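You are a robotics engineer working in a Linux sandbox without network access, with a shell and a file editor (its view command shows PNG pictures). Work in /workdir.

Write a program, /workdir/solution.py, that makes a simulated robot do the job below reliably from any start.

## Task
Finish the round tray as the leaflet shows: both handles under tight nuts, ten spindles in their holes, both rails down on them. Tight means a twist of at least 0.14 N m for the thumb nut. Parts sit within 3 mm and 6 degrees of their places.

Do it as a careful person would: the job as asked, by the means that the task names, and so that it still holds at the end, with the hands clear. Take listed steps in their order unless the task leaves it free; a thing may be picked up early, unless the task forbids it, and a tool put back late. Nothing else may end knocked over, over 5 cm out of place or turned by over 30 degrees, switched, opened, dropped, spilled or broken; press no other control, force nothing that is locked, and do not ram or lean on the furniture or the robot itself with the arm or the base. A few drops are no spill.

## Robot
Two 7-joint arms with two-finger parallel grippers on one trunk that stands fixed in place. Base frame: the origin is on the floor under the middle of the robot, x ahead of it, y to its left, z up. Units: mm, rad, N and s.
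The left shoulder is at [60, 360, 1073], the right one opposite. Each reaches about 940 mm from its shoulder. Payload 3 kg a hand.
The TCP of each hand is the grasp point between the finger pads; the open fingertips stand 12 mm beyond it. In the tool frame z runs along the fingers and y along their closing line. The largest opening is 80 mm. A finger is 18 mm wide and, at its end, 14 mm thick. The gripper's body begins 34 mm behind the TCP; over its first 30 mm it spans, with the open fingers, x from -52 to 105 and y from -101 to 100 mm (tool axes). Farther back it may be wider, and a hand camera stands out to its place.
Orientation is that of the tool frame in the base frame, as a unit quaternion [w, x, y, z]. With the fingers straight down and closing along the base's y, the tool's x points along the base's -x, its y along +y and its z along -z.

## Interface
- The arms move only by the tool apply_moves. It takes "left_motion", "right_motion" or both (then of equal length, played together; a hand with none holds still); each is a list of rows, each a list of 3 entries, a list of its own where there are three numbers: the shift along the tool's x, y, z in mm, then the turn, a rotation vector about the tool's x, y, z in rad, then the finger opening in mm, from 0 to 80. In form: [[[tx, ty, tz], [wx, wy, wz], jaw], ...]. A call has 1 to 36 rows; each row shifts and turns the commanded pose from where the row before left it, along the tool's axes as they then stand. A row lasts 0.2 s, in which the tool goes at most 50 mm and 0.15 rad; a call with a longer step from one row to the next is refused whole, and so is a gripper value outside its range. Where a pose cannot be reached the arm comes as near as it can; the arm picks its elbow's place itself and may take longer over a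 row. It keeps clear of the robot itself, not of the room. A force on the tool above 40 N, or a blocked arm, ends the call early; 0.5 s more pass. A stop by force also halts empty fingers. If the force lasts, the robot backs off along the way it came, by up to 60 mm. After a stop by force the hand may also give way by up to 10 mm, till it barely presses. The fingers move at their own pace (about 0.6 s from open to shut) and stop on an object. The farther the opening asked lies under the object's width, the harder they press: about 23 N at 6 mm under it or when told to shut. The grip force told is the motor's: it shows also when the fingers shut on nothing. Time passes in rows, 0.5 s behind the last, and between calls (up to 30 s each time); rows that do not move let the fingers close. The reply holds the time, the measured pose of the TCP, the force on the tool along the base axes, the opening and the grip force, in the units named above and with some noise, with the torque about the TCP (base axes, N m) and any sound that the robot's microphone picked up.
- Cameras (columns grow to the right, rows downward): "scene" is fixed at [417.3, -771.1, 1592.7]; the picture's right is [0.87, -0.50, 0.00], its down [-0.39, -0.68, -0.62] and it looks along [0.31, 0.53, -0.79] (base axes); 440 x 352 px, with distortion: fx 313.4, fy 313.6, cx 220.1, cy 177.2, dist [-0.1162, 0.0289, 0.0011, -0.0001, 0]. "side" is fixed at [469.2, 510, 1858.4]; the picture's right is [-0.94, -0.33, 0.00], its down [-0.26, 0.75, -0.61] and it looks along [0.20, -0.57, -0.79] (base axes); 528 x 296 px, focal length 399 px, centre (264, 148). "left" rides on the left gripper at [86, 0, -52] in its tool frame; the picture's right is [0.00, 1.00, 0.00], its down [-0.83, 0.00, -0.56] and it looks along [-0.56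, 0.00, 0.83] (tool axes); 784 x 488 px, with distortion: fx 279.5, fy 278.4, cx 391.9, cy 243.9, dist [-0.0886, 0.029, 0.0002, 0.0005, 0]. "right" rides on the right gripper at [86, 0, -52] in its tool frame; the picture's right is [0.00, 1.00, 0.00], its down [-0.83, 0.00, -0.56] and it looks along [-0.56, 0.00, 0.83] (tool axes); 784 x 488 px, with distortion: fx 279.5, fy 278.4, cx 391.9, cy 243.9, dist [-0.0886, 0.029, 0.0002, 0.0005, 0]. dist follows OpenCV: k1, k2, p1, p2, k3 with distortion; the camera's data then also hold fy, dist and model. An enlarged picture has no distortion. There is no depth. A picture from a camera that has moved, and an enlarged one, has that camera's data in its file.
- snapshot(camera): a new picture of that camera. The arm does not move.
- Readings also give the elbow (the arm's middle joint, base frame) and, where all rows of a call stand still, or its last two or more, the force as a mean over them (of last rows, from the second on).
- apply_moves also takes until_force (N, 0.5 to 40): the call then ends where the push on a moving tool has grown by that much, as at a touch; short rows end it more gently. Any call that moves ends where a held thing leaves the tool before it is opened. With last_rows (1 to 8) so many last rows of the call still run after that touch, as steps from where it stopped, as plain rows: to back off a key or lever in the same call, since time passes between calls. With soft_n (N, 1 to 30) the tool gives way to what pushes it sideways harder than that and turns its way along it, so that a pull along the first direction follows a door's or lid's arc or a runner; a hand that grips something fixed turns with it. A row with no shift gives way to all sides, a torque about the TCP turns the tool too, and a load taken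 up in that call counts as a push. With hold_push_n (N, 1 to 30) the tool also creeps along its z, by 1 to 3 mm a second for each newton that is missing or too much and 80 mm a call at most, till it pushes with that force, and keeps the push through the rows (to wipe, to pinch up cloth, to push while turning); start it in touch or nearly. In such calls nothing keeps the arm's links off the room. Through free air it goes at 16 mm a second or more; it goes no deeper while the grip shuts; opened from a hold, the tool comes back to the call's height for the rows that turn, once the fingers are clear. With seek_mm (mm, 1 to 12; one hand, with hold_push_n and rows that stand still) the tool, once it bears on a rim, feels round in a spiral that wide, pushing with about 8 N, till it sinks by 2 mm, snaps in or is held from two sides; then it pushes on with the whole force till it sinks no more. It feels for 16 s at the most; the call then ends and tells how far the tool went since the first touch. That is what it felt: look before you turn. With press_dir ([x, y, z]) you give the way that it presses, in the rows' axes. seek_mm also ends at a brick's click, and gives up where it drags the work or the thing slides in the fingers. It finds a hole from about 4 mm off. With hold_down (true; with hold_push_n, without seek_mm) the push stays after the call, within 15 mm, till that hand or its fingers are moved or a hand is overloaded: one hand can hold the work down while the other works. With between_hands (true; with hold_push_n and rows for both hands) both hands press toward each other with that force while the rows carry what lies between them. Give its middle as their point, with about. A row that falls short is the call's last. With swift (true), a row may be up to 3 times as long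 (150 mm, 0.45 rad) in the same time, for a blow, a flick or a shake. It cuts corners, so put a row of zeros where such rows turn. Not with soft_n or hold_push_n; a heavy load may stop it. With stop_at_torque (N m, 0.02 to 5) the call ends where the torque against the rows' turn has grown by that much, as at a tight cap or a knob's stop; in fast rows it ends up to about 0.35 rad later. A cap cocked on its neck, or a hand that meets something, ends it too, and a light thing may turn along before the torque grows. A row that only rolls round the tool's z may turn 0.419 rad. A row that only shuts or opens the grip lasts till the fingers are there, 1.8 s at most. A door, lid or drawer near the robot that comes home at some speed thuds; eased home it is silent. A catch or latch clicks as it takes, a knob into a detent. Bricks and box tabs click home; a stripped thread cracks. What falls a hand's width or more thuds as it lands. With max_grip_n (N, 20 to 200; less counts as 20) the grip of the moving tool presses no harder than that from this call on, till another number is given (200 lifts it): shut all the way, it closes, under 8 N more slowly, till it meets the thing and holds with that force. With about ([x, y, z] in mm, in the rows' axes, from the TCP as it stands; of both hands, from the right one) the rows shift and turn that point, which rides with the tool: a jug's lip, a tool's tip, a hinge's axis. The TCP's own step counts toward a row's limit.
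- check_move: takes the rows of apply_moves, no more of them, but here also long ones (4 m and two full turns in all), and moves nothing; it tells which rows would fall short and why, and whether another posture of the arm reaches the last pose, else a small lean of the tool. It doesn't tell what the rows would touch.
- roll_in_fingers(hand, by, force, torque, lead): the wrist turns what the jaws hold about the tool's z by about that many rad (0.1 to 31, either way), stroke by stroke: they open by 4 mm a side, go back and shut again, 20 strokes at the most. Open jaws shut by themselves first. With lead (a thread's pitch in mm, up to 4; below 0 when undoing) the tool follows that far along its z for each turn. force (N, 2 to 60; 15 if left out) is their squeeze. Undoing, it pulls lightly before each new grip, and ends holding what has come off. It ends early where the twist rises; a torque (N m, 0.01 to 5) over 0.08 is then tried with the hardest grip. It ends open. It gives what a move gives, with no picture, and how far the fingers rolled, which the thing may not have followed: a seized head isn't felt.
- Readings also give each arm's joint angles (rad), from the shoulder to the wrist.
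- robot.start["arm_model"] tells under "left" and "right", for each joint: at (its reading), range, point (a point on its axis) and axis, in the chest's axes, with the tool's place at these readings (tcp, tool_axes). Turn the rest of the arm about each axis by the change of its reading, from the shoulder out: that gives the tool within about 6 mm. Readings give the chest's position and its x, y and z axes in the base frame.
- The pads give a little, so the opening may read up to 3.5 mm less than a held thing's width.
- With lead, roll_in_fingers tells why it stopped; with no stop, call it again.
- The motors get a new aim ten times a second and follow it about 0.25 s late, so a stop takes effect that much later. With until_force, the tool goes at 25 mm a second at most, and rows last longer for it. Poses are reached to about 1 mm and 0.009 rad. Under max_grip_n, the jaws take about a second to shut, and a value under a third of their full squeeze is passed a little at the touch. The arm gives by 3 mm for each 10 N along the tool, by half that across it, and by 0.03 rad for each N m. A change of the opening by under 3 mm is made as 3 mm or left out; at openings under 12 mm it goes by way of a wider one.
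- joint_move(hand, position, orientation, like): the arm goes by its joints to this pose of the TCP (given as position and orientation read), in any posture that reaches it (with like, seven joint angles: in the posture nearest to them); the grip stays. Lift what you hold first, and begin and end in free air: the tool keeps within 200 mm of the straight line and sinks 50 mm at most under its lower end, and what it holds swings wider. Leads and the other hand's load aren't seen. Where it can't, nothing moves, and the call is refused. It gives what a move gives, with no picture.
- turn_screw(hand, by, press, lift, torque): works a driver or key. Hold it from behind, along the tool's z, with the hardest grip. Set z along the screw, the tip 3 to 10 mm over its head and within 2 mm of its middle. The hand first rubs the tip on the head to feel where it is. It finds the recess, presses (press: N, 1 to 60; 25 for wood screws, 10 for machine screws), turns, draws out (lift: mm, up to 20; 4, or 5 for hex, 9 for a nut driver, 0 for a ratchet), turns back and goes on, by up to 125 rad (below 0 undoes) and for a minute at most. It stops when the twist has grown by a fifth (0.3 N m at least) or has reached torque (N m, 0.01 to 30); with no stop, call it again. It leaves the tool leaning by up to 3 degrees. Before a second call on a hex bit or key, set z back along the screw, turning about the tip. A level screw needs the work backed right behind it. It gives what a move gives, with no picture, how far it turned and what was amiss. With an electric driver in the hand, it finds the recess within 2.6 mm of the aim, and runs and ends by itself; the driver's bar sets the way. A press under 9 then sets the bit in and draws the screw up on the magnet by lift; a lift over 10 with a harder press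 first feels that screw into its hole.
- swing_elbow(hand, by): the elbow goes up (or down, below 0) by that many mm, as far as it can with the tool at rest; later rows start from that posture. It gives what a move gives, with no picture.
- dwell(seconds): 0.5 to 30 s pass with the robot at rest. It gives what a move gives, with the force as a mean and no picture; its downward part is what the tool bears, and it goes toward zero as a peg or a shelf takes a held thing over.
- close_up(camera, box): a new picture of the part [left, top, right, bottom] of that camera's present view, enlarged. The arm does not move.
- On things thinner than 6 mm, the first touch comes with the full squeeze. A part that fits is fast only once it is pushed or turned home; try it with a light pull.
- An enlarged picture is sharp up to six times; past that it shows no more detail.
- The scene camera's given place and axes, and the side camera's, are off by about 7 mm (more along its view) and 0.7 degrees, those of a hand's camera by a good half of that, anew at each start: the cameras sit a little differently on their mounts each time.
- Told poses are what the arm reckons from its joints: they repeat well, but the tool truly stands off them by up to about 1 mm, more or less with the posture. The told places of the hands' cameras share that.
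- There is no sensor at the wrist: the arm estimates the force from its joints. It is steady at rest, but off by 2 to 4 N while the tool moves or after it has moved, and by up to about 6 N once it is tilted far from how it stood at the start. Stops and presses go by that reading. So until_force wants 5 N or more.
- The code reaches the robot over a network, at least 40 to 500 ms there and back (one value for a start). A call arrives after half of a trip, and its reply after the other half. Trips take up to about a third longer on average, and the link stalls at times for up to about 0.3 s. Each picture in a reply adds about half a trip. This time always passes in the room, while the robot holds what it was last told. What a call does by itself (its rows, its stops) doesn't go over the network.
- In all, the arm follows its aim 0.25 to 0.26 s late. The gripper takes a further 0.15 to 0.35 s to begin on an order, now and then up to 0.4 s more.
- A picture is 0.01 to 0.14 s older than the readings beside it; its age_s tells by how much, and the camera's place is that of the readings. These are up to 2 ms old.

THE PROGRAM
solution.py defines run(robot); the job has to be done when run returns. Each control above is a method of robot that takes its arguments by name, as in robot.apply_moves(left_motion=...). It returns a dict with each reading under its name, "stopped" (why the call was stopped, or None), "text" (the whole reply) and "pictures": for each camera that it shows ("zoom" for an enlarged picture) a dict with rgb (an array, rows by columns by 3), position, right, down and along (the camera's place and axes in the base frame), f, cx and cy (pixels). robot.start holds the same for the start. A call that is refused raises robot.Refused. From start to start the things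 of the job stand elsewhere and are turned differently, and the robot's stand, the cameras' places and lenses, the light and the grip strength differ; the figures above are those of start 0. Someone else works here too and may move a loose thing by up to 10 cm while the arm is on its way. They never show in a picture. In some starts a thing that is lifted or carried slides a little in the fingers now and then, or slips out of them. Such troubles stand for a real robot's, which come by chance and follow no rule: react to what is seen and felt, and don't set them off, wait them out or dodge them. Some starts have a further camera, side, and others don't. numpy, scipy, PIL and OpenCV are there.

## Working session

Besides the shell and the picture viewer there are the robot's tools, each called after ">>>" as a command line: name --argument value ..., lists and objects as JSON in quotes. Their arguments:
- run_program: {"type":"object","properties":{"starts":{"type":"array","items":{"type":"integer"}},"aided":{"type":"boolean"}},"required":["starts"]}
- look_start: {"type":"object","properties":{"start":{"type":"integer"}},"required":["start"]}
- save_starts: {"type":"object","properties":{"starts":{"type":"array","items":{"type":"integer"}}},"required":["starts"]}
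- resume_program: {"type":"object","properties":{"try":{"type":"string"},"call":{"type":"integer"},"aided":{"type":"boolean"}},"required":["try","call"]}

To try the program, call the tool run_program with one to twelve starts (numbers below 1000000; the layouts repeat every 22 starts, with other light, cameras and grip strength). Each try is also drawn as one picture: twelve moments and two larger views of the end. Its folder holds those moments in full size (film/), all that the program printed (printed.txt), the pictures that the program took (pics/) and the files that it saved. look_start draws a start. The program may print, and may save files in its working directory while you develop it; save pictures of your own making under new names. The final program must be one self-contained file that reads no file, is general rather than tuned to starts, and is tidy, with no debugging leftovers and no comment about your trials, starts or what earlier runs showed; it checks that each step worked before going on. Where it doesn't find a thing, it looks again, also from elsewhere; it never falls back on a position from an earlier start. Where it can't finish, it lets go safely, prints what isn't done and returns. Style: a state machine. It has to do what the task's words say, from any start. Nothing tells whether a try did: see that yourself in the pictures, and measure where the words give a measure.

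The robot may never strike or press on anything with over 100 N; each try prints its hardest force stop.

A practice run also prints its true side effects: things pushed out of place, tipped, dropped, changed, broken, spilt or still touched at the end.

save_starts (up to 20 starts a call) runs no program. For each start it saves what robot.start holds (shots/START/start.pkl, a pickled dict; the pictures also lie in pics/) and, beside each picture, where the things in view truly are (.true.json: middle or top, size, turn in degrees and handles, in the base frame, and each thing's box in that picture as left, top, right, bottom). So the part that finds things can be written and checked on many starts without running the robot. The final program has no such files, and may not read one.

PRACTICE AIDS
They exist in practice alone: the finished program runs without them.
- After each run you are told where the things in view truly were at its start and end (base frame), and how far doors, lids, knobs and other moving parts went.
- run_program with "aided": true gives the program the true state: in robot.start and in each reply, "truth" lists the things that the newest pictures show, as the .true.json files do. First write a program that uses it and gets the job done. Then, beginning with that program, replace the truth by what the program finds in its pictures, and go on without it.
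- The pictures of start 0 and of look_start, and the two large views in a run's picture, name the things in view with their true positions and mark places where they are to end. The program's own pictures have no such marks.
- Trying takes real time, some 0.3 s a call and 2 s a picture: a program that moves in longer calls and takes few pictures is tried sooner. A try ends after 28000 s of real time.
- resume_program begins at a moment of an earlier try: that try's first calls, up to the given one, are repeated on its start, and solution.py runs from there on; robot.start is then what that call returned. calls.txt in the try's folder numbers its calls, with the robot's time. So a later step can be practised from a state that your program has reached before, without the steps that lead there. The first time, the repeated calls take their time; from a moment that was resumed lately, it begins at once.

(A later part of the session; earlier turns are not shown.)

```bash
cd /workdir; cat dev/src/4_arm.py; cat dev/debug.py
```

```text
# ---------------------------------------------------------------- the arm

class Arm:
    """One arm. It keeps track of the commanded pose and turns goals into rows."""

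    def __init__(self, robot, side):
        self.robot, self.side, self.jaw = robot, side, 80.0
        self.read(robot.start)

    def read(self, reply, aim=None):
        w, x, y, z = reply[self.side + '_orientation']
        self.tool = pose(Rotation.from_quat([x, y, z, w]).as_matrix(), reply[self.side + '_position'])
        self.width = reply[self.side + '_width']
        self.stopped = reply['stopped']
        self.astray = aim is not None and (bool(self.stopped) or norm(offset(aim, self.tool)[:3]) > 4)
        self.aim = self.tool if aim is None or self.astray else aim @ nudge(0.4 * offset(aim, self.tool))

    def play(self, steps, jaws, **guard):
        """Plays steps (shift and turn) with their openings, one a row. Tells whether the arm got to the end."""
        for first in range(0, len(steps), 36):
            rows, aim = [], self.aim
            for step, jaw in zip(steps[first:first + 36], jaws[first:]):
                rows.append([step[:3].tolist(), step[3:].tolist(), float(jaw)])
                aim = aim @ nudge(step)
            self.jaw = rows[-1][2]
            self.read(self.robot.apply_moves(**{self.side + '_motion': rows}, **guard), aim)
            if self.astray:
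                return False
        return True

    def move(self, *goals, step=30.0, jaw=None, rest=0, **guard):
        """Goes to the goals one after the other, along straight lines, and then rests for so many rows."""
        steps, aim = [], self.aim
        for goal in goals:
            for waypoint in between(aim, goal, step):
                exact = offset(aim, waypoint)
                steps.append(np.concatenate([exact[:3].round(1), exact[3:].round(3)]))
                aim = aim @ nudge(steps[-1])
        steps += [np.zeros(6)] * rest
        return self.play(steps, [self.jaw if jaw is None else jaw] * len(steps), **guard)

    def set_jaw(self, jaw, **guard):
        return self.move(jaw=jaw, rest=2, **guard)


# ---------------------------------------------------------------- choosing how to hold

FINGERTIPS, FINGERS = 13.0, slice(6)


@cache
def hand_boxes(jaw):
    """The hand in the tool's axes, as the low and the high corners of boxes."""
    half = jaw / 2
    finger = [((-9.5, half, -11), (9.5, half + 14.5, FINGERTIPS)), ((-11, half + 5, -18), (11, half + 22, -11)),
              ((-12, half + 5, -34), (12, half + 26, -18))]
    other = [((x0, -y1, z0), (x1, -y0, z1)) for (x0, y0, z0), (x1, y1, z1) in finger]
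    body, back = ((-20, -105, -112), (20, 105, -34)), ((-52, -18, -100), (-20, 18, -45))
    camera, wrist = ((20, -15, -100), (105, 15, -49)), ((-48, -90, -260), (48, 90, -105))
    return np.array([*finger, *other, body, back, camera, wrist], float)


def lowest(tool, jaw, boxes=slice(None)):
    """The height of the hand's lowest point."""
    return tool[2, 3] + (hand_boxes(jaw)[boxes] * tool[2, :3]).min(1).sum(1).min()


def stretch(tool):
    """How far the arm is stretched, from the shoulder to the wrist."""
    way = tool[:3, 3] - 207 * tool[:3, 2] - SHOULDER
    along = way @ tool[:3, 2]
    return np.hypot(along, norm(way - along * tool[:3, 2]) - 88)


def strain(tool):
    """How awkward a pose is for the arm: endless where it is out of reach."""
    length = stretch(tool)
    if length > 706 or tool[2, 2] > -np.cos(1.0):
        return np.inf
    yaw, lean = yaw_and_lean(tool)
    roll = yaw - bearing(tool[:3, 3])
    if not -1.9 < roll < 3.55:
        return np.inf
    return 4 * norm(lean) + 3 * min(tool[2, 0], 0) ** 2 + 0.05 * abs(roll - 1.5) + 0.06 * max(length - 694, 0)


def crowding(tool, jaw, obstacles, target):
    """How close the hand comes to the obstacles on its way down, and how much they hide the target."""
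    boxes = hand_boxes(jaw)
    points = carry(inv(tool), np.vstack([obstacles[obstacles[:, 2] > tool[2, 3] - 70 + rise] - rise * UP
                                         for rise in (0, 15, 30, 50)]))[:, None]
    gap = norm(np.maximum(np.maximum(boxes[:, 0] - points, points - boxes[:, 1]), 0), axis=2).min(initial=50)
    if gap < 1.5:
        return np.inf
    sight = carry(raised(tool, 20), CAMERA[:3, 3]) - target
    along = (obstacles - target) @ sight / norm(sight)
    beside = norm(np.cross(obstacles - target, sight / norm(sight)), axis=1)[along > 12].min(initial=50)
    return 0.025 * max(11 - gap, 0) ** 2 + 0.1 * max(12 - beside, 0)


@dataclass(eq=False)
class Plan:
    cost: float = np.inf
    grip: Grip = None
    start: np.ndarray = None    # the part's pose, as the grip counts it
    seat: Seat = None           # the seat that it goes to, if any
    goal: np.ndarray = None     # its turn in that seat, or else the pose in which it is set down


class Planner:
    """Chooses how to take a part and where to bring it. It shuns the poses in which the tool has missed."""

    def __init__(self, part, obstacles, table, misses, push):
        self.part, self.kind, self.floor = part, part.kind, part.kind.bottom(part.pose)
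        self.obstacles, self.table, self.misses, self.push = obstacles, table, misses, push

    def round_about(self, point, floor):
        """The obstacles near a point, without the floor right under it."""
        distances = norm(self.obstacles - point, axis=1)
        return self.obstacles[(distances < 220) & ((self.obstacles[:, 2] > floor + 3) | (distances > 55))]

    def best(self, poses, grip, near, floor, push=0.0, bound=np.inf):
        """The cost and the index of that pose of the part which suits a grip best."""
        options = [(strain(flat(push, 0, 0) @ tool), index, tool)
                   for index, tool in enumerate(where @ grip.tool for where in poses)
                   if lowest(tool, grip.jaw, FINGERS) > floor + 1.5 and lowest(tool, grip.jaw) > self.table + 1.5]
        best = bound, None
        for cost, index, tool in sorted(options):
            if cost < best[0]:
                cost += crowding(tool, grip.jaw, near, carry(tool, (0, 0, 10)))
                cost += 4 * sum(norm((tool - miss)[:3] * (1, 1, 1, 0.03)) < 0.7 for miss in self.misses)
                best = (cost, index) if cost < best[0] else best
        return best

    def taking(self, grip):
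        starts = [self.part.pose @ alike for alike in self.kind.alike]
        cost, index = self.best(starts, grip, self.round_about(self.part.at, self.floor), self.floor, self.push)
        return Plan() if index is None else Plan(cost + grip.dislike, grip, starts[index])

    def holding(self):
        """The best plan that only takes hold."""
        return min(map(self.taking, self.kind.grips), key=lambda plan: plan.cost)

    def seating(self, grips, tray, seats):
        """The best plan that ends in one of the seats."""
        best = Plan()
        for grip in grips:
            lean = np.pi - tilt(grip.tool)
            plan = self.taking(grip) if lean < 1 and 4 * lean + grip.dislike < best.cost else Plan()
            for seat in seats if plan.cost < best.cost else ():
                goals = [tray @ seat.place @ alike for alike in self.kind.alike]
                near = self.round_about(goals[0][:3, 3], -np.inf)
                cost, index = self.best(goals, grip, near, self.table, bound=best.cost - plan.cost)
                if index is not None:
                    best = Plan(plan.cost + cost, grip, plan.start, seat, self.kind.alike[index])
        return best

    def staging(self, spots):
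        """The best plan that sets the part down on one of the spots, the earlier the better, upright if it can."""
        best = Plan()
        plans = sorted(map(self.taking, self.kind.grips + self.kind.rescues), key=lambda plan: plan.cost)
        for rank, spot in enumerate(spots):
            near = self.round_about(spot, spot[2])
            standing = near[near[:, 2] > spot[2] + 3, :2]
            for plan in plans:
                for dislike, stance in self.stances(plan.grip) if plan.cost < best.cost else ():
                    spare = best.cost - plan.cost - dislike - rank
                    goals = [flat(*spot, yaw) @ stance for yaw in every(30) if spare > 0]
                    goals = [goal for goal in goals if self.suits(goal, standing)]
                    cost, index = self.best(goals, plan.grip, near, spot[2], bound=spare)
                    if index is not None:
                        best = Plan(plan.cost + dislike + rank + cost, plan.grip, plan.start, None, goals[index])
        return best

    def stances(self, grip):
        """The poses, over the origin, in which the part can be let go, each after how much that is disliked."""
        for lean, (angle, slack) in product(np.arange(-12, 13) * 0.08, self.kind.stances):
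            where = tool_at((0, 0, 0), 0, (lean, 0)) @ inv(grip.tool)
            if abs(tilt(where) - angle) < slack:
                foot = np.array([*self.kind.middle(where)[:2], self.kind.bottom(where)])
                yield 10 * angle + 6 * abs(tilt(where) - angle), flat(*-foot) @ where

    def suits(self, goal, standing):
        """Whether the part has room in this pose. If it lies, its top must face the robot, or it can't be raised."""
        return ((abs(goal[2, 2]) > 0.7 or goal[0, 2] < -0.9)
                and norm(standing[:, None] - carry(goal, self.kind.within)[:, :2], axis=2).min(initial=50) > 24)


# ======== dev only
import pickle, time, traceback, sys
np.set_printoptions(precision=2, suppress=True, linewidth=250)
_log = open('debug.txt', 'w'); _n = dict(calls=0, clock=0, pics=0, truth=None, t0=time.process_time())
def say(*a): print(*a, file=_log, flush=True)
def six(T): o = offset(np.eye(4), T); return np.r_[o[:3], np.degrees(o[3:])]
class Spy:
    def __init__(s, r): s._r = r; s.start = r.start; s.Refused = r.Refused
    def __getattr__(s, name):
        f = getattr(s._r, name)
        def call(**kw):
            rep = f(**kw); _n['calls'] += 1
            if 'clock' in rep: _n['clock'] = rep['clock']
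            if rep.get('truth'): _n['truth'] = rep['truth']
            if name in ('snapshot', 'close_up'): say(f"  #{_n['calls']} {name}")
            elif 'right_position' in rep:
                w, x, y, z = rep['right_orientation']; T = pose(Rotation.from_quat([x, y, z, w]).as_matrix(), rep['right_position']); yaw, lean = yaw_and_lean(T)
                extra = [l for l in rep['text'].split('\n') if l and not l.startswith(('left_', 'right_', 'chest', 'clock', 'right joints', 'left joints', 'stopped in'))]
                say(f"  #{_n['calls']} t{rep['clock']:.0f} {name[:5]} n{len(kw.get('right_motion', []))}", T[:3, 3].round(1), 'y%.2f' % yaw, lean, 'f', np.array(rep['right_ft_force']), 'w', rep['right_width'], ('g%.0f' % rep['right_grip_force']) if rep['right_grip_force'] > 5 else '', ('STOP ' + rep['stopped'][:150]) if rep['stopped'] else '', extra or '')
            return rep
        return call
_fit = fit
def fit(views, shape, guess, spread, reach=3.0, hiders=(), about=None, play=None):
    T, sh = _fit(views, shape, guess, spread, reach, hiders, about, play)
    name = next((k.name + ('-held' if about is not None else '') for k in KINDS if shape is k.shape or shape is k.held), 'tray')
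    if name == 'tray' and not np.any(spread): say(f'       marks {sh:.2f}')
    elif sys._getframe(2).f_code.co_name != 'find' and sys._getframe(1).f_code.co_name not in ('fit_fallen', '<listcomp>', 'find_cocked') and sys._getframe(3).f_code.co_name != 'review':
        say(f'     fit {name} v{len(views)} r{reach} {sh:.2f}', T[:3, 3].round(1), 'd', np.r_[(T - guess)[:3, 3], np.degrees(Rotation.from_matrix(T[:3, :3] @ guess[:3, :3].T).as_rotvec())].round(1))
    return T, sh
def _pack(job):
    def enc(v):
        if isinstance(v, Part): return ('P', v.kind.name, v.pose, job.loose.index(v) if v in job.loose else -1)
        if isinstance(v, Plan): return ('L', v.cost, vars(v.grip), v.start, None if v.seat is None else job.seats.index(v.seat), v.goal)
        if isinstance(v, Seat): return ('S', job.seats.index(v))
        return v
    d = {k: enc(v) for k, v in vars(job).items() if k not in ('robot', 'arm', 'seats', 'loose')}
    return d, [{k: v for k, v in vars(s).items() if k != 'kind'} for s in job.seats], [{**vars(p), 'kind': p.kind.name} for p in job.loose], job.arm.jaw
def _unpack(job, packed):
    d, seats, loose, jaw = packed; K = {k.name: k for k in KINDS}
    for s, v in zip(job.seats, seats): vars(s).update(v)
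    job.loose = [Part(**{**p, 'kind': K[p['kind']]}) for p in loose]; job.arm.jaw = jaw
    for k, v in d.items():
        if isinstance(v, tuple) and v and isinstance(v[0], str) and v[0] == 'L': v = Plan(v[1], Grip(**v[2]), v[3], None if v[4] is None else job.seats[v[4]], v[5])
        elif isinstance(v, tuple) and v and isinstance(v[0], str): v = job.seats[v[1]] if v[0] == 'S' else job.loose[v[3]] if v[3] >= 0 else Part(K[v[1]], v[2])
        setattr(job, k, v)
_ff = Job.fit_fallen if 'Spy' in globals() else None
def _fit_fallen(self, views, kind, guess):
    sh, T = _ff(self, views, kind, guess)
    if sh > kind.sure - 0.2: say(f"     fallen {kind.name} {'zoom' if views[0].focal[0] > 290 else 'wide'} {sh:.2f}", kind.middle(T).round(1), 'tilt %.0f' % np.degrees(tilt(T)))
    return sh, T
if _ff: Job.fit_fallen = _fit_fallen
RESUME = None
STOP_AFTER = None
def HOOK(job, state): return state
def run(robot):
    job = Job(Spy(robot)); state = State.PARK_LEFT; states = {}
    if RESUME:
        name, packed, _n['calls'] = pickle.loads(RESUME); _unpack(job, packed); state = State[name]
    try:
        while state is not None:
            state = HOOK(job, state)
            if state is None: break
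            states[_n['calls']] = (state.name, pickle.loads(pickle.dumps(_pack(job))), _n['calls']); pickle.dump(states, open('states.pkl', 'wb'))
            say(f"== {state.name} call {_n['calls']} t{_n['clock']:.0f} cpu{time.process_time() - _n['t0']:.0f}", job.seat.name if job.seat else '', f'try{job.seat.tries}' if job.seat else '')
            new = getattr(job, state.name.lower())()
            if state is State.LEAVE: break
            if state is State.SEARCH: say('   loose', ' '.join(f"{p.kind.name[0]}({p.at[0]:.0f},{p.at[1]:.0f},{p.at[2]:.0f}{'' if abs(p.pose[2,2])>.99 else ' t%.0f' % np.degrees(tilt(p.pose))})" for p in job.loose))
            if state is State.CHOOSE and new is State.PICK:
                P = job.plan; a = P.start @ P.grip.tool; b = (P.goal if P.seat is None else job.tray @ P.seat.place @ P.goal) @ P.grip.tool
                say('   plan', job.part.kind.name, 'cost %.1f w%.0f' % (P.cost, P.grip.width), a[:3, 3].round(), 'y%.2f' % yaw_and_lean(a)[0], yaw_and_lean(a)[1], '->', P.seat.name if P.seat else 'stage t%.0f' % np.degrees(tilt(P.goal)), b[:3, 3].round(), 'y%.2f' % yaw_and_lean(b)[0], yaw_and_lean(b)[1])
            state = new
    except Exception:
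        say(traceback.format_exc()); print(traceback.format_exc()[-600:])
```

```bash
cd /workdir; cat dev/st.sh; cat dev/ev.sh; cat dev/lg.sh; cat /tmp/x9.py; for s in 31 33 36 47 48 52; do echo "--- $s"; cat runs/045_start$s/printed.txt | tail -3; done
```

```text
#!/bin/bash
# st.sh run : compact state sequence
grep '^==' /workdir/runs/$1/debug.txt | grep -v CHOOSE | awk '{n=$2; sub("SLIDE_","SL",n); sub("RUN_DOWN","RD",n); sub("TIGHTEN","TI",n); sub("SEARCH","SE",n); sub("CHECK","CK",n); sub("PLACE","PL",n); sub("PICK","PK",n); if(n=="LIFT") next; printf "%s%s ", n,$4}'; echo
#!/bin/bash
# events of a run: ev.sh RUN [from] [to]
awk -v a=${2:-0} -v b=${3:-99999} '/^== /{c=$4} {if(c>=a&&c<=b)print}' /workdir/runs/$1/debug.txt | grep -E "DROP|GIVEUP|plan |fallen .* zoom|unseen .|STOP|Trace|== (SET_DOWN|SLIDE|LEAVE|INSPECT|SEARCH)" | grep -vE "n1[78] .*as much as was asked" | sed -E 's/\. +/ /g; s/ +/ /g; s/STOP stopped in row [0-9]+ \(right hand\): /STOP /; s/ cpu[0-9]+//; s/the force on the tool changed by as much as was asked.*/touch/' | cut -c1-${4:-170}
#!/bin/bash
# lg.sh run from to : the log between two call numbers
awk -v a=$2 -v b=$3 '/^ +#[0-9]+/{n=substr($1,2)+0} /^==/{n=$4+0} n>=a && n<=b' /workdir/runs/$1/debug.txt | grep -vE 'snapshot|close_up' | sed -E 's/ +/ /g; s/\[ /[/g; s/ \]/]/g; s/-0\. /0 /g; s/-0\.\]/0]/g; s/0\. /0 /g; s/0\.\]/0]/g; s/ q6 [0-9.]+//; s/apply //; s/stopped in row/row/; s/\(right hand\)//' | cut -c1-${4:-150}
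REC = []; rng = np.random.default_rng(int(time.time() * 1000) % 1000003)
def cycles(job):
    arm = job.arm; last = {}; rd = arm.read
    def read(reply, aim=None): last.update(h='heard' in reply['text'], f=np.array(reply['right_ft_force']), t=np.array(reply['right_ft_torque']), want=aim); rd(reply, aim)
    arm.read = read; job.seat.filled = False
    def note(): return dict(tool=arm.tool.copy(), w=arm.width, stop=arm.stopped, call=_n['calls'], **last)
    def state():
        v = [job.look()]; job.seat.filled = True; there = job.follow_tray(v); job.seat.filled = False
        sh, T = job.refit(v, RAIL, job.tray @ job.seat.place, (1, 1, 2, .04, .04, .01)); o = offset(job.tray @ job.seat.place, T)
        return sh > .68 and norm(o[:3]) < 2.4 and norm(o[3:5]) < 0.04, T, sh
    good, T, sh = state(); say('FIRST', good, sh); rel = arm.tool.copy(); base = job.tray @ job.seat.place @ job.plan.grip.tool; w0 = arm.width; w0 = None
    for n in range(NMAX - len(REC) if good else 0):
        r = dict(n=n, base=base); REC.append(r); goal = base.copy(); goal[:2, 3] = base[:2, 3] + np.clip((rel - base)[:2, 3], -.5, .5)
        for k in range(3):
            arm.move(raised(goal, 0 if k == 0 else 1.5), goal, step=1.5, rest=2, jaw=26)
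            if abs(offset(goal, arm.tool)[1]) < 0.35 and abs(offset(goal, arm.tool)[5]) < .006: break
        r['a'] = note(); arm.set_jaw(0); r['g'] = note(); g = arm.tool.copy(); w0 = w0 or arm.width
        bad = 'regrip' if not job.holding() or arm.stopped or last['h'] or r['a']['h'] or r['a']['stop'] else ''
        if not bad and abs(arm.width - w0) > 0.25:
            arm.set_jaw(26); good, T, sh = state(); r['T'] = T; r['bad'] = 'odd' if good else 'hung'; pickle.dump(REC, open('rec.pkl', 'wb'))
            if good: continue
            say('BAD', n, 'hung'); break
        if not bad:
            h = r['h'] = rng.uniform(*SPAN); at = base @ nudge(offset(base, g) * (1, 0, 1, 1, 1, 0))
            arm.move(raised(at, h + 1.5), raised(at, h), step=1.0, rest=2); r['d'] = note()
            bad = 'held' if not job.holding() or arm.stopped or last['h'] else ''
        if not bad:
            rel = arm.tool.copy(); arm.set_jaw(26); r['o'] = note()
            bad = 'open' if last['h'] or arm.stopped else ''
        if not bad and (n % 5 == 4 or abs((arm.tool - rel)[2, 3]) > .25):
            good, T, sh = state(); r['T'] = T; bad = '' if good else 'seen'
        r['bad'] = bad; pickle.dump(REC, open('rec.pkl', 'wb'))
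        if bad: say('BAD', n, bad); job.look(); break
    del arm.read; arm.set_jaw(32)
SPAN, NMAX = (0.5, 2.8), 90
_review = Job.review
def review(self, views):
    _review(self, views)
    for s in self.seats[:12]: s.done = True
Job.review = review
_missing = Job.missing
Job.missing = lambda self, kind: _missing(self, kind) if kind in (SPINDLE, RAIL) or self.seat is None else 0
def HOOK(job, state):
    if state is State.CHOOSE and not job.seats[0].done:
        for s in job.seats[:12]: s.done = True
    if state is State.CHECK and job.seat.kind is RAIL:
        cycles(job)
        if len(REC) >= NMAX: return None
    if _n['calls'] > 1100 or state is State.INSPECT or job.searches > 2: return None
    return state
--- 31
Not done: near spindle 2, near spindle 5, near rail.
--- 33
Not done: near rail.
--- 36
Not done: near rail.
--- 47
Not done: near rail.
--- 48
Not done: near spindle 2, near spindle 4, near spindle 5, near rail.
--- 52
Not done: near rail.
```

```bash
cd /workdir; cat dev/src/2_vision.py
```

```text
# ---------------------------------------------------------------- seeing

CAMERA = pose(turn([0, -np.arcsin(0.5626), 0]) @ turn([0, 0, np.pi / 2]), (86.5, 0, -52.15))


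class Shape:
    """Convex solids and level rims. Each has a tone: the mix of red, green and blue that falls at its outline.

    A solid with no tone only hides what is behind it."""

    def __init__(self, solids=(), rims=()):
        self.solids, self.rims = list(solids), list(rims)

    def clouds(self, where):
        return [carry(where, cloud) for cloud, _ in self.solids]


def finger_clouds(opening):
    """The gripper's body and its fingers as convex solids in the tool's axes."""
    half, clouds = opening / 2, [block((-20, 21), (-80, 0, 80), (-33, -50))]
    for side in (1, -1):
        clouds.append(block((-10, 10), (side * (half - 0.3), side * (half + 15)), (-11, 11.5)))
        clouds.append(np.vstack([block((-10, 10), (side * (half + 6), side * (half + 16)), (-8,)),
                                 block((-12, 12), (side * (half + 12), side * (half + 28)), (-28, -45))]))
    return clouds


class View:
    """A picture of the hand camera. The mount tells how the camera truly sits, against its told place."""

    def __init__(self, picture, mount, opening):
        u, _, vt = np.linalg.svd(np.column_stack([picture[axis] for axis in ('right', 'down', 'along')]))
        self.told = pose(u @ vt, picture['position'])
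        self.tool = self.told @ inv(CAMERA)
        self.focal = np.array([picture['f'], picture.get('fy', picture['f'])])
        self.centre = np.array([picture['cx'], picture['cy']])
        self.dist = np.array(picture.get('dist', np.zeros(5)), float)
        self.rgb = np.asarray(picture['rgb'], np.float32)
        self.fingers = [carry(self.tool, cloud) for cloud in finger_clouds(opening)]
        self.remount(mount)

    def remount(self, mount):
        self.mount = mount
        self.inward = inv(self.told @ nudge(mount))

    def depth(self, points):
        return carry(self.inward, points)[..., 2]

    def project(self, points):
        inside = carry(self.inward, points)
        x, y = (np.clip(inside[..., k] / np.maximum(inside[..., 2], 1.0), -8, 8) for k in (0, 1))
        k1, k2, p1, p2, k3 = self.dist
        r2 = np.minimum(x * x + y * y, 4.0)
        gain = 1 + r2 * (k1 + r2 * (k2 + r2 * k3))
        bent = np.stack([x * gain + 2 * p1 * x * y + p2 * (r2 + 2 * x * x),
                         y * gain + 2 * p2 * x * y + p1 * (r2 + 2 * y * y)], -1)
        return bent * self.focal + self.centre

    def project_each(self, clouds):
        return np.split(self.project(np.vstack(clouds)), np.cumsum(list(map(len, clouds)))[:-1]) if clouds else []

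    def clear_of(self, clouds, margin):
        """A mask that is 1 where none of the convex clouds shows, nor the picture's border."""
        mask = np.zeros(self.rgb.shape[:2], np.uint8)
        mask[3:-3, 3:-3] = 1
        for pixels in self.project_each(clouds):
            cv2.fillConvexPoly(mask, cv2.convexHull((pixels * 16).astype(np.int32)), 0, shift=4)
        return cv2.erode(mask, np.ones((2 * margin + 1,) * 2, np.uint8))


def sample(image, pixels, way=cv2.INTER_LINEAR):
    pixels = np.atleast_2d(pixels[..., 0]).astype(np.float32), np.atleast_2d(pixels[..., 1]).astype(np.float32)
    return cv2.remap(image, *pixels, way, borderMode=cv2.BORDER_CONSTANT)


def lit(mask, pixels):
    return sample(mask, pixels, cv2.INTER_NEAREST)[0] > 0 if len(pixels) else np.zeros(0, bool)


def outline(view, shape, where, spacing=4.0):
    """The points of a shape that lie on its outline in a view, with the outline's normals and tones there."""
    clouds, pieces = shape.clouds(where), []
    beside = view.clear_of(clouds, 0)
    for (cloud, tone), pixels in zip(shape.solids, view.project_each(clouds)):
        if tone is None:
            continue
        order = cv2.convexHull(pixels.astype(np.float32), returnPoints=False).ravel()
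        sides = pixels[np.roll(order, -1)] - pixels[order]
        lengths = np.maximum(norm(sides, axis=1), 1e-9)
        ends = np.cumsum(lengths)
        marks = np.arange(spacing / 2, min(ends[-1], 4000), spacing)
        side = np.searchsorted(ends, marks)
        share = ((ends[side] - marks) / lengths[side])[:, None]
        points = cloud[order[side]] * share + cloud[np.roll(order, -1)[side]] * (1 - share)
        normals = sides[side, ::-1] * (1, -1) / lengths[side, None]
        outside = pixels[order[side]] + sides[side] * (1 - share) + 1.5 * normals
        pieces.append((points, normals, tone, lit(beside, outside)))
    if shape.rims:
        level = shape.rims[0][0][0, 2]
        bare = view.clear_of([c for (own, _), c in zip(shape.solids, clouds) if own[:, 2].min() > level - 0.5], 1)
    for loop, tone in shape.rims:
        pixels = view.project(carry(where, loop))
        along = np.roll(pixels, -1, 0) - np.roll(pixels, 1, 0)
        normals = along[:, ::-1] * (1, -1) / np.maximum(norm(along, axis=1), 1e-9)[:, None]
        pieces.append((loop, normals * np.sign(((pixels - pixels.mean(0)) * normals).sum()), tone, lit(bare, pixels)))
    return [np.vstack(column) for column in zip(*[(points[keep], normals[keep], np.tile(tone, (keep.sum(), 1)))
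                                                  for points, normals, tone, keep in pieces])]


def edges(view, pixels, normals, tones, reach):
    """How far along each normal the edge lies at which the tone falls, and whether there is one."""
    step = max(0.4, reach / 16)
    half = int(np.ceil(reach / step)) + 3
    offsets = np.arange(-half, half + 1) * step
    across = normals[:, ::-1] * (1, -1)
    lines = pixels[:, None] + offsets[None, :, None] * normals[:, None]
    last = np.array(view.rgb.shape[1::-1]) - 2.5
    colour = sum(sample(view.rgb, np.clip(lines + shift * across[:, None], 1.5, last), cv2.INTER_CUBIC)
                 for shift in (-1, 0, 1)) / 3
    level = (colour * tones[:, None]).sum(2)
    fall = (level[:, :-4] + level[:, 1:-3] - level[:, 3:-1] - level[:, 4:]) / (6 * step)
    offsets = offsets[2:-2]
    peak = (fall[:, 1:-1] >= fall[:, :-2]) & (fall[:, 1:-1] > fall[:, 2:])
    merit = peak * fall[:, 1:-1] * (1 - 0.5 * (offsets[1:-1] / (reach + step)) ** 2)
    best, rows = merit.argmax(1) + 1, np.arange(len(pixels))
    before, top, after = (fall[rows, best + k] for k in (-1, 0, 1))
    between = np.clip(0.5 * (before - after) / np.minimum(before - 2 * top + after, -1e-6), -1, 1)
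    return offsets[best] + step * between, merit.max(1) > 0.6 + 0.012 * colour.mean(2).max(1)


def fit(views, shape, guess, spread, reach=3.0, hiders=(), about=None, play=None):
    """Moves the guess till the shape's outline lies on the edges, which are sought within reach mm at first.

    The spread tells how far it may shift along and turn about the axes of the pose about (else: level axes).
    With play, the views' mount is moved too. Returns the pose and the share of the outline that is borne out."""
    about = flat(*guess[:3, 3]) if about is None else about
    local = inv(about) @ guess
    spread = np.maximum(np.concatenate([spread, () if play is None else play]), 1e-6)
    change, share, mount = np.zeros(len(spread)), 0.0, views[0].mount
    masks = [view.clear_of([*view.fingers, *hiders], 2) for view in views]

    def placed(values):
        if play is not None:
            for view in views:
                view.remount(mount + values[6:])
        return about @ nudge(values[:6]) @ local

    def misses(values):
        where = placed(values)
        return np.concatenate([(view.project(carry(where, points)) * normals).sum(1) - edge
                               for view, points, normals, edge in seen])

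    for span in [*np.geomspace(reach, 0.6, 6), 0.6]:
        where, seen, found, width = placed(change), [], [], []
        for view, mask in zip(views, masks):
            points, normals, tones = outline(view, shape, where)
            pixels, depths = view.project(carry(where, points)), view.depth(carry(where, points))
            keep = lit(mask, pixels) & (depths > 20)
            if keep.sum() >= 6:
                band = max(span * view.focal[0] / np.median(depths[keep]), 1.5)
                offsets, clear = edges(view, pixels[keep], normals[keep], tones[keep], band)
                seen.append((view, points[keep], normals[keep], (pixels * normals).sum(1)[keep] + offsets))
                found.append(clear)
                width.append(np.full(len(clear), band))
        if not seen:
            return guess, 0.0
        found, width, miss = np.concatenate(found), np.concatenate(width), misses(change)
        slope = np.column_stack([(misses(change + 1e-4 * unit) - miss) / 1e-4 for unit in np.eye(len(change))])
        step = np.zeros(len(change))
        for softness in (1.0, 0.5, 0.3, 0.3):
            weight = found / (1 + ((miss + slope @ step) / (softness * width)) ** 2) ** 2 / (0.8 * width) ** 2
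            step = np.linalg.solve(slope.T @ (slope * weight[:, None]) + np.diag(spread ** -2.0),
                                   -slope.T @ (weight * miss) - change / spread ** 2)
        change = change + step
        share = float(np.mean(found & (abs(miss + slope @ step) < 0.6 * width)))
    return placed(change), share


class Cuts:
    """Level cuts through the room round a point, each telling how much the views show of a tint there.

    Where a known solid shows, the tint counts half."""

    def __init__(self, views, tint, middle, half, pitch, known=()):
        self.pitch, self.made = pitch, {}
        steps = np.arange(-half, half + pitch, pitch)
        self.grid = np.stack(np.meshgrid(middle[0] + steps, middle[1] + steps, indexing='ij'), -1)
        self.sources = [(view, np.float32(tint(view.rgb) * (1 + view.clear_of(known, 1)) / 2),
                         view.clear_of(view.fingers, 3)) for view in views]

    def cut(self, z):
        z = 2 * round(z / 2)
        if z not in self.made:
            points = np.dstack([self.grid, np.full(self.grid.shape[:2], z)])
            total, weights = 0.0, 0.0
            for view, image, mask in self.sources:
                pixels, rays = view.project(points), points - view.told[:3, 3]
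                steep = np.clip(-rays[..., 2] / norm(rays, axis=-1) - 0.45, 0, 0.3)
                weight = sample(mask, pixels, cv2.INTER_NEAREST) * steep
                total, weights = total + weight * sample(image, pixels), weights + weight
            self.made[z] = (total / np.maximum(weights, 0.15)).astype(np.float32)
        return self.made[z]

    def mean_at(self, points):
        """For each place of the grid, the mean tint at these points, whose x and y count from that place."""
        size, total = len(self.grid), np.zeros(self.grid.shape[:2], np.float32)
        for x, y, z in points:
            i, j = round(x / self.pitch), round(y / self.pitch)
            total[max(-i, 0):size - max(i, 0), max(-j, 0):size - max(j, 0)] += \
                self.cut(z)[max(i, 0):size - max(-i, 0), max(j, 0):size - max(-j, 0)]
        return total / len(points)

    def shows(self, points):
        """The mean tint at these points."""
        cells = np.clip(((points[:, :2] - self.grid[0, 0]) / self.pitch).round().astype(int), 0, len(self.grid) - 1)
        return np.mean([self.cut(z)[i, j] for z, (i, j) in zip(points[:, 2], cells)])

    def matches(self, stencils, least, apart):
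        """The places where a stencil fits, best first. A stencil is a pose, points within it and points round it."""
        best, which = np.zeros(self.grid.shape[:2], np.float32), np.zeros(self.grid.shape[:2], int)
        for index, (frame, within, around) in enumerate(stencils):
            score = self.mean_at(carry(frame, within)) - self.mean_at(carry(frame, around))
            which[score > best] = index
            best = np.maximum(best, score)
        smooth = cv2.GaussianBlur(best, (0, 0), 1.5) * (best > least)
        while smooth.any():
            spot = np.unravel_index(smooth.argmax(), best.shape)
            yield flat(*self.grid[spot], 0) @ stencils[which[spot]][0], best[spot]
            smooth[norm(self.grid - self.grid[spot], axis=-1) < apart] = 0
```

```bash
cd /workdir; for s in 33 36 47; do echo "--- $s"; grep -n "BAD\|FIRST" runs/045_start$s/debug.txt | head; dev/st.sh 045_start$s; done; ls runs/045_start36 runs/045_start36/pics | head -20
```

```text
--- 33
370:FIRST True 0.9742647058823529
403:BAD 6 regrip
802:FIRST True 0.967741935483871
808:BAD 0 open
PARK_LEFT0 FIND_TRAY1 CALIBRATE5 SE19 PK35 SLHOLDER42 PL46 CK60 SE63 PK72 PL81 CK95 PK98 PL107 CK121 PK124 PL133 CK147 PK150 PL159 CK173 PK176 PL185 CK228 SE248 PK292 SET_DOWN300 SE307 PK324 PL332 CK346 PK349 PL358 CK372 PK375 PL384 CK398 PK401 PL410 CK429 SE465 LEAVE505 
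--- 36
488:FIRST True 0.9776951672862454
500:BAD 2 regrip
PARK_LEFT0 FIND_TRAY1 CALIBRATE5 SE19 PK35 SLHOLDER42 PL46 CK60 SE63 PK72 PL81 CK95 PK98 PL107 CK129 PK132 PL141 SE144 PK153 PL162 CK176 PK179 PL188 CK226 PK229 PL238 CK276 SE296 LEAVE336 
--- 47
478:FIRST True 0.9785714285714285
494:BAD 1 hung
PARK_LEFT0 FIND_TRAY1 CALIBRATE5 SE19 PK35 SLHOLDER42 PL46 CK68 SE71 PK80 PL89 CK111 PK114 PL123 CK145 PK148 PL157 CK179 PK182 PL191 CK205 PK208 PL217 CK240 SE260 LEAVE300 
runs/045_start36:
calls.txt
debug.txt
film
film.png
pics
printed.txt
rec.pkl
solution.py
states.pkl

runs/045_start36/pics:
000_left.json
000_left.png
000_right.json
000_right.png
000_scene.json
000_scene.png
000_side.json
000_side.png
```

```bash
cd /workdir; dev/lg.sh 045_start36 245 340 170 | grep -v "fit spindle\|marks" | cut -c1-170 | head -120; cat /tmp/v.py; ls runs/045_start36/pics | tail -30 | tr '\n' ' '
```

```text
 #245 t432 n11 [612.1 -267.2 820.7] y1.62 [0 0.01] f [0.3 0.4 -0.6] w 20.1 g26 STOP row 7 : the force on the tool changed by as much as was asked; the commanded pose now 
 fit rail-held v1 r2.5 0.95 [612. -266.2 805.4] d [0 -0.1 0 0 0 0]
 #247 t433 n2 [612.4 -267.3 823.6] y1.62 [0 0.01] f [1. 0.1 -1.9] w 20.1 g26 
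 #248 t435 n5 [611.8 -266.7 832.5] y1.62 [0 0.01] f [0.3 -1. -2.3] w 20.1 g26 
 fit rail-held v1 r2.5 0.95 [612. -265.6 816.6] d [0 0 0 0 0 0]
 fit tray v1 r2.0 0.90 [754.4 -259.4 759.5] d [0.1 0 -1.2 0 0 0]
 #250 t437 n5 [611.7 -266.5 823.] y1.62 [0.01 0] f [0.6 1.3 -0.8] w 20.1 g26 
 #251 t440 n10 [611.6 -266.8 811.1] y1.62 [0 0] f [1. -0.6 0.7] w 20.1 g26 
 #252 t441 n3 [611.6 -266.8 810] y1.62 [0 0] f [0.5 -0.6 -1.1] w 20.1 g26 
 fit rail-held v1 r2.5 0.72 [611.9 -267. 794.6] d [0.3 -1. 0.1 -0.9 0 0.1]
 fit rail-held v1 r2.5 0.48 [611.9 -267.7 794.4] d [0.1 0.3 -0.1 3.1 0.1 -0.2]
 fit rail-held v1 r2.5 0.45 [611.2 -264. 794.6] d [-0.3 -0.1 0 -1.3 -0.1 0.2]
 fit rail-held v1 r2.5 0.39 [612. -270.4 794.7] d [0.2 -0.3 0 0.7 0 -0.3]
 fit rail-held v1 r2.5 0.56 [610.8 -261.6 795.2] d [-0.6 0.3 0.1 1.2 0 -0.1]
 fit rail-held v1 r4.0 0.97 [611.7 -267.7 797.3] d [0 -1.7 2.9 0.8 0.2 0.5]
 #254 t444 n6 [611.9 -267.4 820.5] y1.62 [0 0] f [0.6 -0.9 -2.5] w 20.1 g26 
 #255 t445 n5 [611.5 -264.8 829.4] y1.61 [0 -0.01] f [-0.1 -1. -2.6] w 20.1 g26 
 fit rail-held v1 r2.5 0.94 [611.6 -265.9 816.6] d [0 0 0.1 -0.1 0 0]
 fit tray v1 r2.0 0.91 [754.1 -258.7 759.5] d [-0.4 0.6 -1.1 0 0 -0.2]
 #257 t447 n5 [611.4 -262.3 820.6] y1.60 [0 -0.02] f [1.3 -0.5 -1.1] w 20.1 g26 
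 #258 t450 n11 [611.4 -263. 807.8] y1.60 [0 -0.01] f [1.6 0.8 -0.4] w 20.1 g26 
 #259 t451 n3 [611.5 -263. 807.9] y1.60 [0 -0.01] f [1.5 0.8 -0.4] w 20.1 g26 
 fit rail-held v1 r2.5 0.97 [611.4 -263.8 795.3] d [0 0 0 0.1 0 0.1]
 #261 t453 n2 [611.5 -263. 807.9] y1.60 [0 -0.01] f [1.4 0.8 -0.3] w 20.1 g26 
 #262 t454 n2 [611.5 -263. 807.9] y1.60 [0 -0.01] f [1.5 0.8 0.1] w 32.3 
 fit tray v1 r3.0 0.81 [754. -258.4 759.5] d [-0.1 0.4 -1.1 0 0 -0.2]
 fit rail v1 r4.0 0.98 [611.4 -264.1 794.4] d [0.3 0 0.9 0.1 0 0.2]
FIRST True 0.9776951672862454
 #264 t456 n4 [611.8 -263.1 809.4] y1.61 [0 0] f [0.3 -0.2 -0.4] w 26.2 
 #265 t458 n2 [611.8 -263. 809.3] y1.61 [0 0] f [0.3 0 -0.4] w 20.1 g27 
 #266 t460 n7 [610.9 -262.6 810.2] y1.61 [0 0] f [0.9 0 -0.5] w 20.1 g26 
 #267 t461 n2 [610.9 -262.6 810.2] y1.61 [0 0] f [0.8 0 -0.1] w 26.2 
 #268 t463 n4 [611.3 -263.5 809.] y1.61 [0 0] f [1. 0.8 -0.2] w 26.2 
 #269 t464 n5 [611.2 -263.6 808.9] y1.60 [0 0] f [1. -0.2 -0.6] w 26.2 
 #270 t466 n2 [611.2 -263.5 808.9] y1.60 [0 0] f [0.9 -0.2 -0.7] w 20.1 g26 
 #271 t468 n7 [611.1 -263.5 809.9] y1.60 [0 0] f [0.6 -1. -1.2] w 20.1 g26 
 #272 t469 n2 [611.1 -263.5 810] y1.61 [0 0] f [0.9 -0.3 -0.2] w 26.2 
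 #273 t471 n4 [611. -263.6 809.2] y1.61 [0 0] f [0.5 -0.1 -0.1] w 26.2 
 #274 t472 n2 [611. -264.1 809.3] y1.61 [0 0.01] f [0.5 -1. -0.2] w 20.1 g26 ['heard: thud']
BAD 2 regrip
 #276 t474 n2 [611.1 -264.1 809.4] y1.61 [0 0.01] f [0.7 -0.9 0] w 31.9 
== CHECK call 276 t474 cpu33 near rail try1
 #277 t476 n4 [610.8 -263.2 829.1] y1.61 [0 0.01] f [0.7 -0.6 -1.7] w 31.9 
 #278 t477 n5 [610.7 -263.4 854.5] y1.61 [0 0.01] f [1. 0.2 -0.9] w 31.9 
 fit tray v1 r3.0 0.74 [752.6 -257.9 759.6] d [-1.4 0.5 -1.1 0 0 -0.3]
 fit rail v1 r4.0 0.15 [609.7 -263.3 792.7] d [0.1 -0.4 -0.8 0.2 0.6 -0.1]
 fit rail v1 r2.0 0.14 [609.8 -263.4 793.] d [0.1 -0.5 -0.5 1.2 0.6 -0.1]
 fit rail v1 r7.0 0.14 [609.8 -263.1 792.6] d [0.1 -0.2 -0.9 0.1 0.3 0.1]
 #280 t479 n1 [610.3 -263.4 866.7] y1.61 [0 0.01] f [0.5 -0.7 -0.5] w 31.9 
 #281 t483 n17 [752.1 -257.8 949.6] y3.28 [0 -0.01] f [0.3 -0.3 -0.7] w 80.2 
 #283 t487 n16 [752.5 -257.8 950] y1.72 [0 0] f [1.3 0 -0.7] w 80.2 
 #285 t491 n16 [752.4 -258.1 949.7] y0.14 [0 0] f [0.5 0.4 -0.5] w 80.2 
 #287 t495 n16 [752.3 -257.8 949.2] y-1.42 [0 0] f [0.7 -1. 0.5] w 80.2 
 fit tray v4 r7.0 0.75 [752.5 -258.5 760.5] d [-0.1 -0.6 -0.1 0 0 -0.6]
 fit tray v4 r3.0 0.75 [752.5 -258.5 760.5] d [0 0 -0.1 0 0 0]
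 #289 t499 n4 [752.7 -258.8 950.3] y-1.42 [0 0] f [0.3 0 0.2] w 80.2 
 #291 t503 n16 [752.7 -259. 951.2] y0.14 [0 0] f [1.6 -0.2 -1.3] w 80.2 
 #293 t507 n16 [752.6 -258.5 950.9] y1.72 [0 0] f [0.2 0.4 -0.1] w 80.2 
 #295 t511 n16 [752.4 -257.8 950] y3.29 [0 0] f [0.6 -0.5 -1.1] w 80.2 
 fit rail v4 r4.0 0.27 [609.6 -264.3 794.7] d [0 0.3 0.2 -0.1 0.2 -0.1]
 fit rail v4 r2.0 0.27 [609.5 -264.2 794.7] d [-0.1 0.4 0.2 -0.1 0.4 -0.1]
 fit rail v4 r7.0 0.27 [609.5 -264.3 794.3] d [-0.1 0.3 -0.1 -0.1 -0.3 0]
== SEARCH call 296 t511 cpu35 near rail try1
 #297 t514 n4 [753. -258.8 949.9] y3.29 [0 0] f [0.3 -0.3 -0.7] w 80.2 
 #299 t518 n16 [752.3 -257.9 951.1] y1.72 [0 0] f [0 0.5 -0.8] w 80.2 
 #301 t522 n16 [752.4 -258.9 950.5] y0.15 [0 0] f [1.4 -0.4 -0.3] w 80.2 
 #303 t526 n16 [752.2 -258.8 950.4] y-1.43 [0 0] f [0.7 -0.3 0.1] w 80.2 
 fit tray v4 r3.0 0.62 [752.5 -258.6 760.5] d [0.1 -0.1 -0.2 0 0 0]
 #305 t528 n4 [752.2 -258.8 950.4] y-1.43 [0 0] f [0.8 -0.4 0] w 80.2 
 #307 t532 n16 [752.4 -258.4 950.6] y0.14 [0 0] f [0.6 -0.1 -0.3] w 80.2 
 #309 t537 n16 [752.4 -258.7 950.5] y1.72 [0 0] f [0.2 -0.7 -0.1] w 80.2 
 #311 t541 n16 [752.7 -258.6 950.5] y3.28 [0 0] f [1.6 -0.2 -0.3] w 80.2 
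 fit tray v4 r7.0 0.63 [752.5 -258.5 760.6] d [0.1 -4. -0.1 0 0 -1.5]
 fit tray v4 r7.0 0.63 [752.5 -258.5 760.6] d [0.1 0 -0.1 0 0 0.1]
 #313 t544 n7 [662.6 -258. 950.5] y3.31 [0 0] f [0.6 -0.2 -1.1] w 80.2 
 #315 t548 n16 [662.4 -258.6 950.3] y1.74 [0 0] f [1.3 -0.2 -0.1] w 80.2 
 #317 t552 n16 [662.1 -258.9 950.8] y0.17 [0 0] f [1.2 0.2 -0.1] w 80.2 
 #319 t557 n16 [662. -258.3 950.4] y-1.41 [0 0] f [1.3 -1.3 0.1] w 80.2 
 fit tray v4 r7.0 0.54 [752.5 -258.5 760.4] d [-4. 0 -0.2 0 0 0.5]
 fit tray v4 r7.0 0.54 [752.5 -258.5 760.4] d [0 0 -0.2 0 0 0]
 #321 t560 n9 [752.8 -138.7 949.9] y-1.26 [0 0] f [0.5 -0.2 -1.4] w 80.2 
 #323 t565 n16 [752.8 -138.6 950.4] y0.31 [0 0] f [0.9 -0.7 -1.5] w 80.2 
 #325 t569 n16 [752.4 -138.6 950.4] y1.88 [0 0] f [1.5 0.3 -1.] w 80.2 
 #327 t573 n16 [752.5 -138.4 950.7] y3.45 [0 0] f [0.7 -0.2 -1.] w 80.2 
 fit tray v4 r7.0 0.64 [752.5 -259.1 760.4] d [0.1 -0.6 -0.2 0 0 0.4]
 fit tray v4 r7.0 0.64 [752.5 -259.1 760.4] d [0.1 -0.6 -0.2 0 0 -0.1]
 #329 t577 n12 [752.8 -378.8 950.3] y3.12 [0 0] f [1.5 0.4 0.2] w 80.2 
 #331 t582 n16 [752.5 -378.5 950.7] y1.55 [-0.01 0] f [0.9 0.3 -0.5] w 80.2 
 #333 t586 n16 [752.4 -378.6 951.2] y-0.03 [0 0] f [0.5 -0.2 0.4] w 80.2 
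 #335 t590 n16 [752.5 -378.1 949.7] y-1.60 [0 0] f [0.6 0.3 -0.3] w 80.2 
 fit tray v4 r7.0 0.65 [752.4 -258.5 761.] d [0 -4. 0.4 0 0 -2.5]
 fit tray v4 r7.0 0.65 [752.4 -258.5 761.] d [0 0 0.4 0 0 0.1]
 loose s(700,-22,758) s(645,-20,758) s(703,43,758) s(595,112,759) s(650,110,758) h(753,-608,730) h(751,-653,730) r(757,-534,730)
== LEAVE call 336 t590 cpu40 near rail try1
 #337 t595 n16 [500 -360.2 1022.6] y0.00 [0 0] f [2. 1.1 -0.3] w 80.2 
import sys
exec(open('/workdir/dev/off.py').read())
run=sys.argv[1]; calls=list(map(int,sys.argv[2:])); P=run_pics(run)
ims=[cv2.imread(P[c]) for c in calls]; ims=[cv2.resize(i,(784,488)) for i in ims]
if len(ims)%2: ims.append(0*ims[0])
cv2.imwrite('/tmp/a.png',np.vstack([np.hstack(ims[i:i+2]) for i in range(0,len(ims),2)]))
347_right.json 347_right.png 349_right.json 349_right.png 351_right.json 351_right.png 353_right.json 353_right.png 355_right.json 355_right.png 358_right.json 358_right.png 360_right.json 360_right.png 362_right.json 362_right.png 364_right.json 364_right.png 366_right.json 366_right.png 368_right.json 368_right.png 370_right.json 370_right.png 372_right.json 372_right.png 375_right.json 375_right.png 377_right.json 377_right.png 
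```

```bash
cd /workdir; python3 /tmp/v.py 045_start36 298 300; cp /tmp/a.png /tmp/a1.png; python3 /tmp/v.py 045_start47 262 264; cp /tmp/a.png /tmp/a2.png;  python3 /tmp/v.py 045_start33 467 469; python3 -c "
import cv2,numpy as np
cv2.imwrite('/tmp/a.png',np.vstack([cv2.imread(f) for f in ('/tmp/a1.png','/tmp/a2.png','/tmp/a.png')]))"
```

```text
(no output)
```

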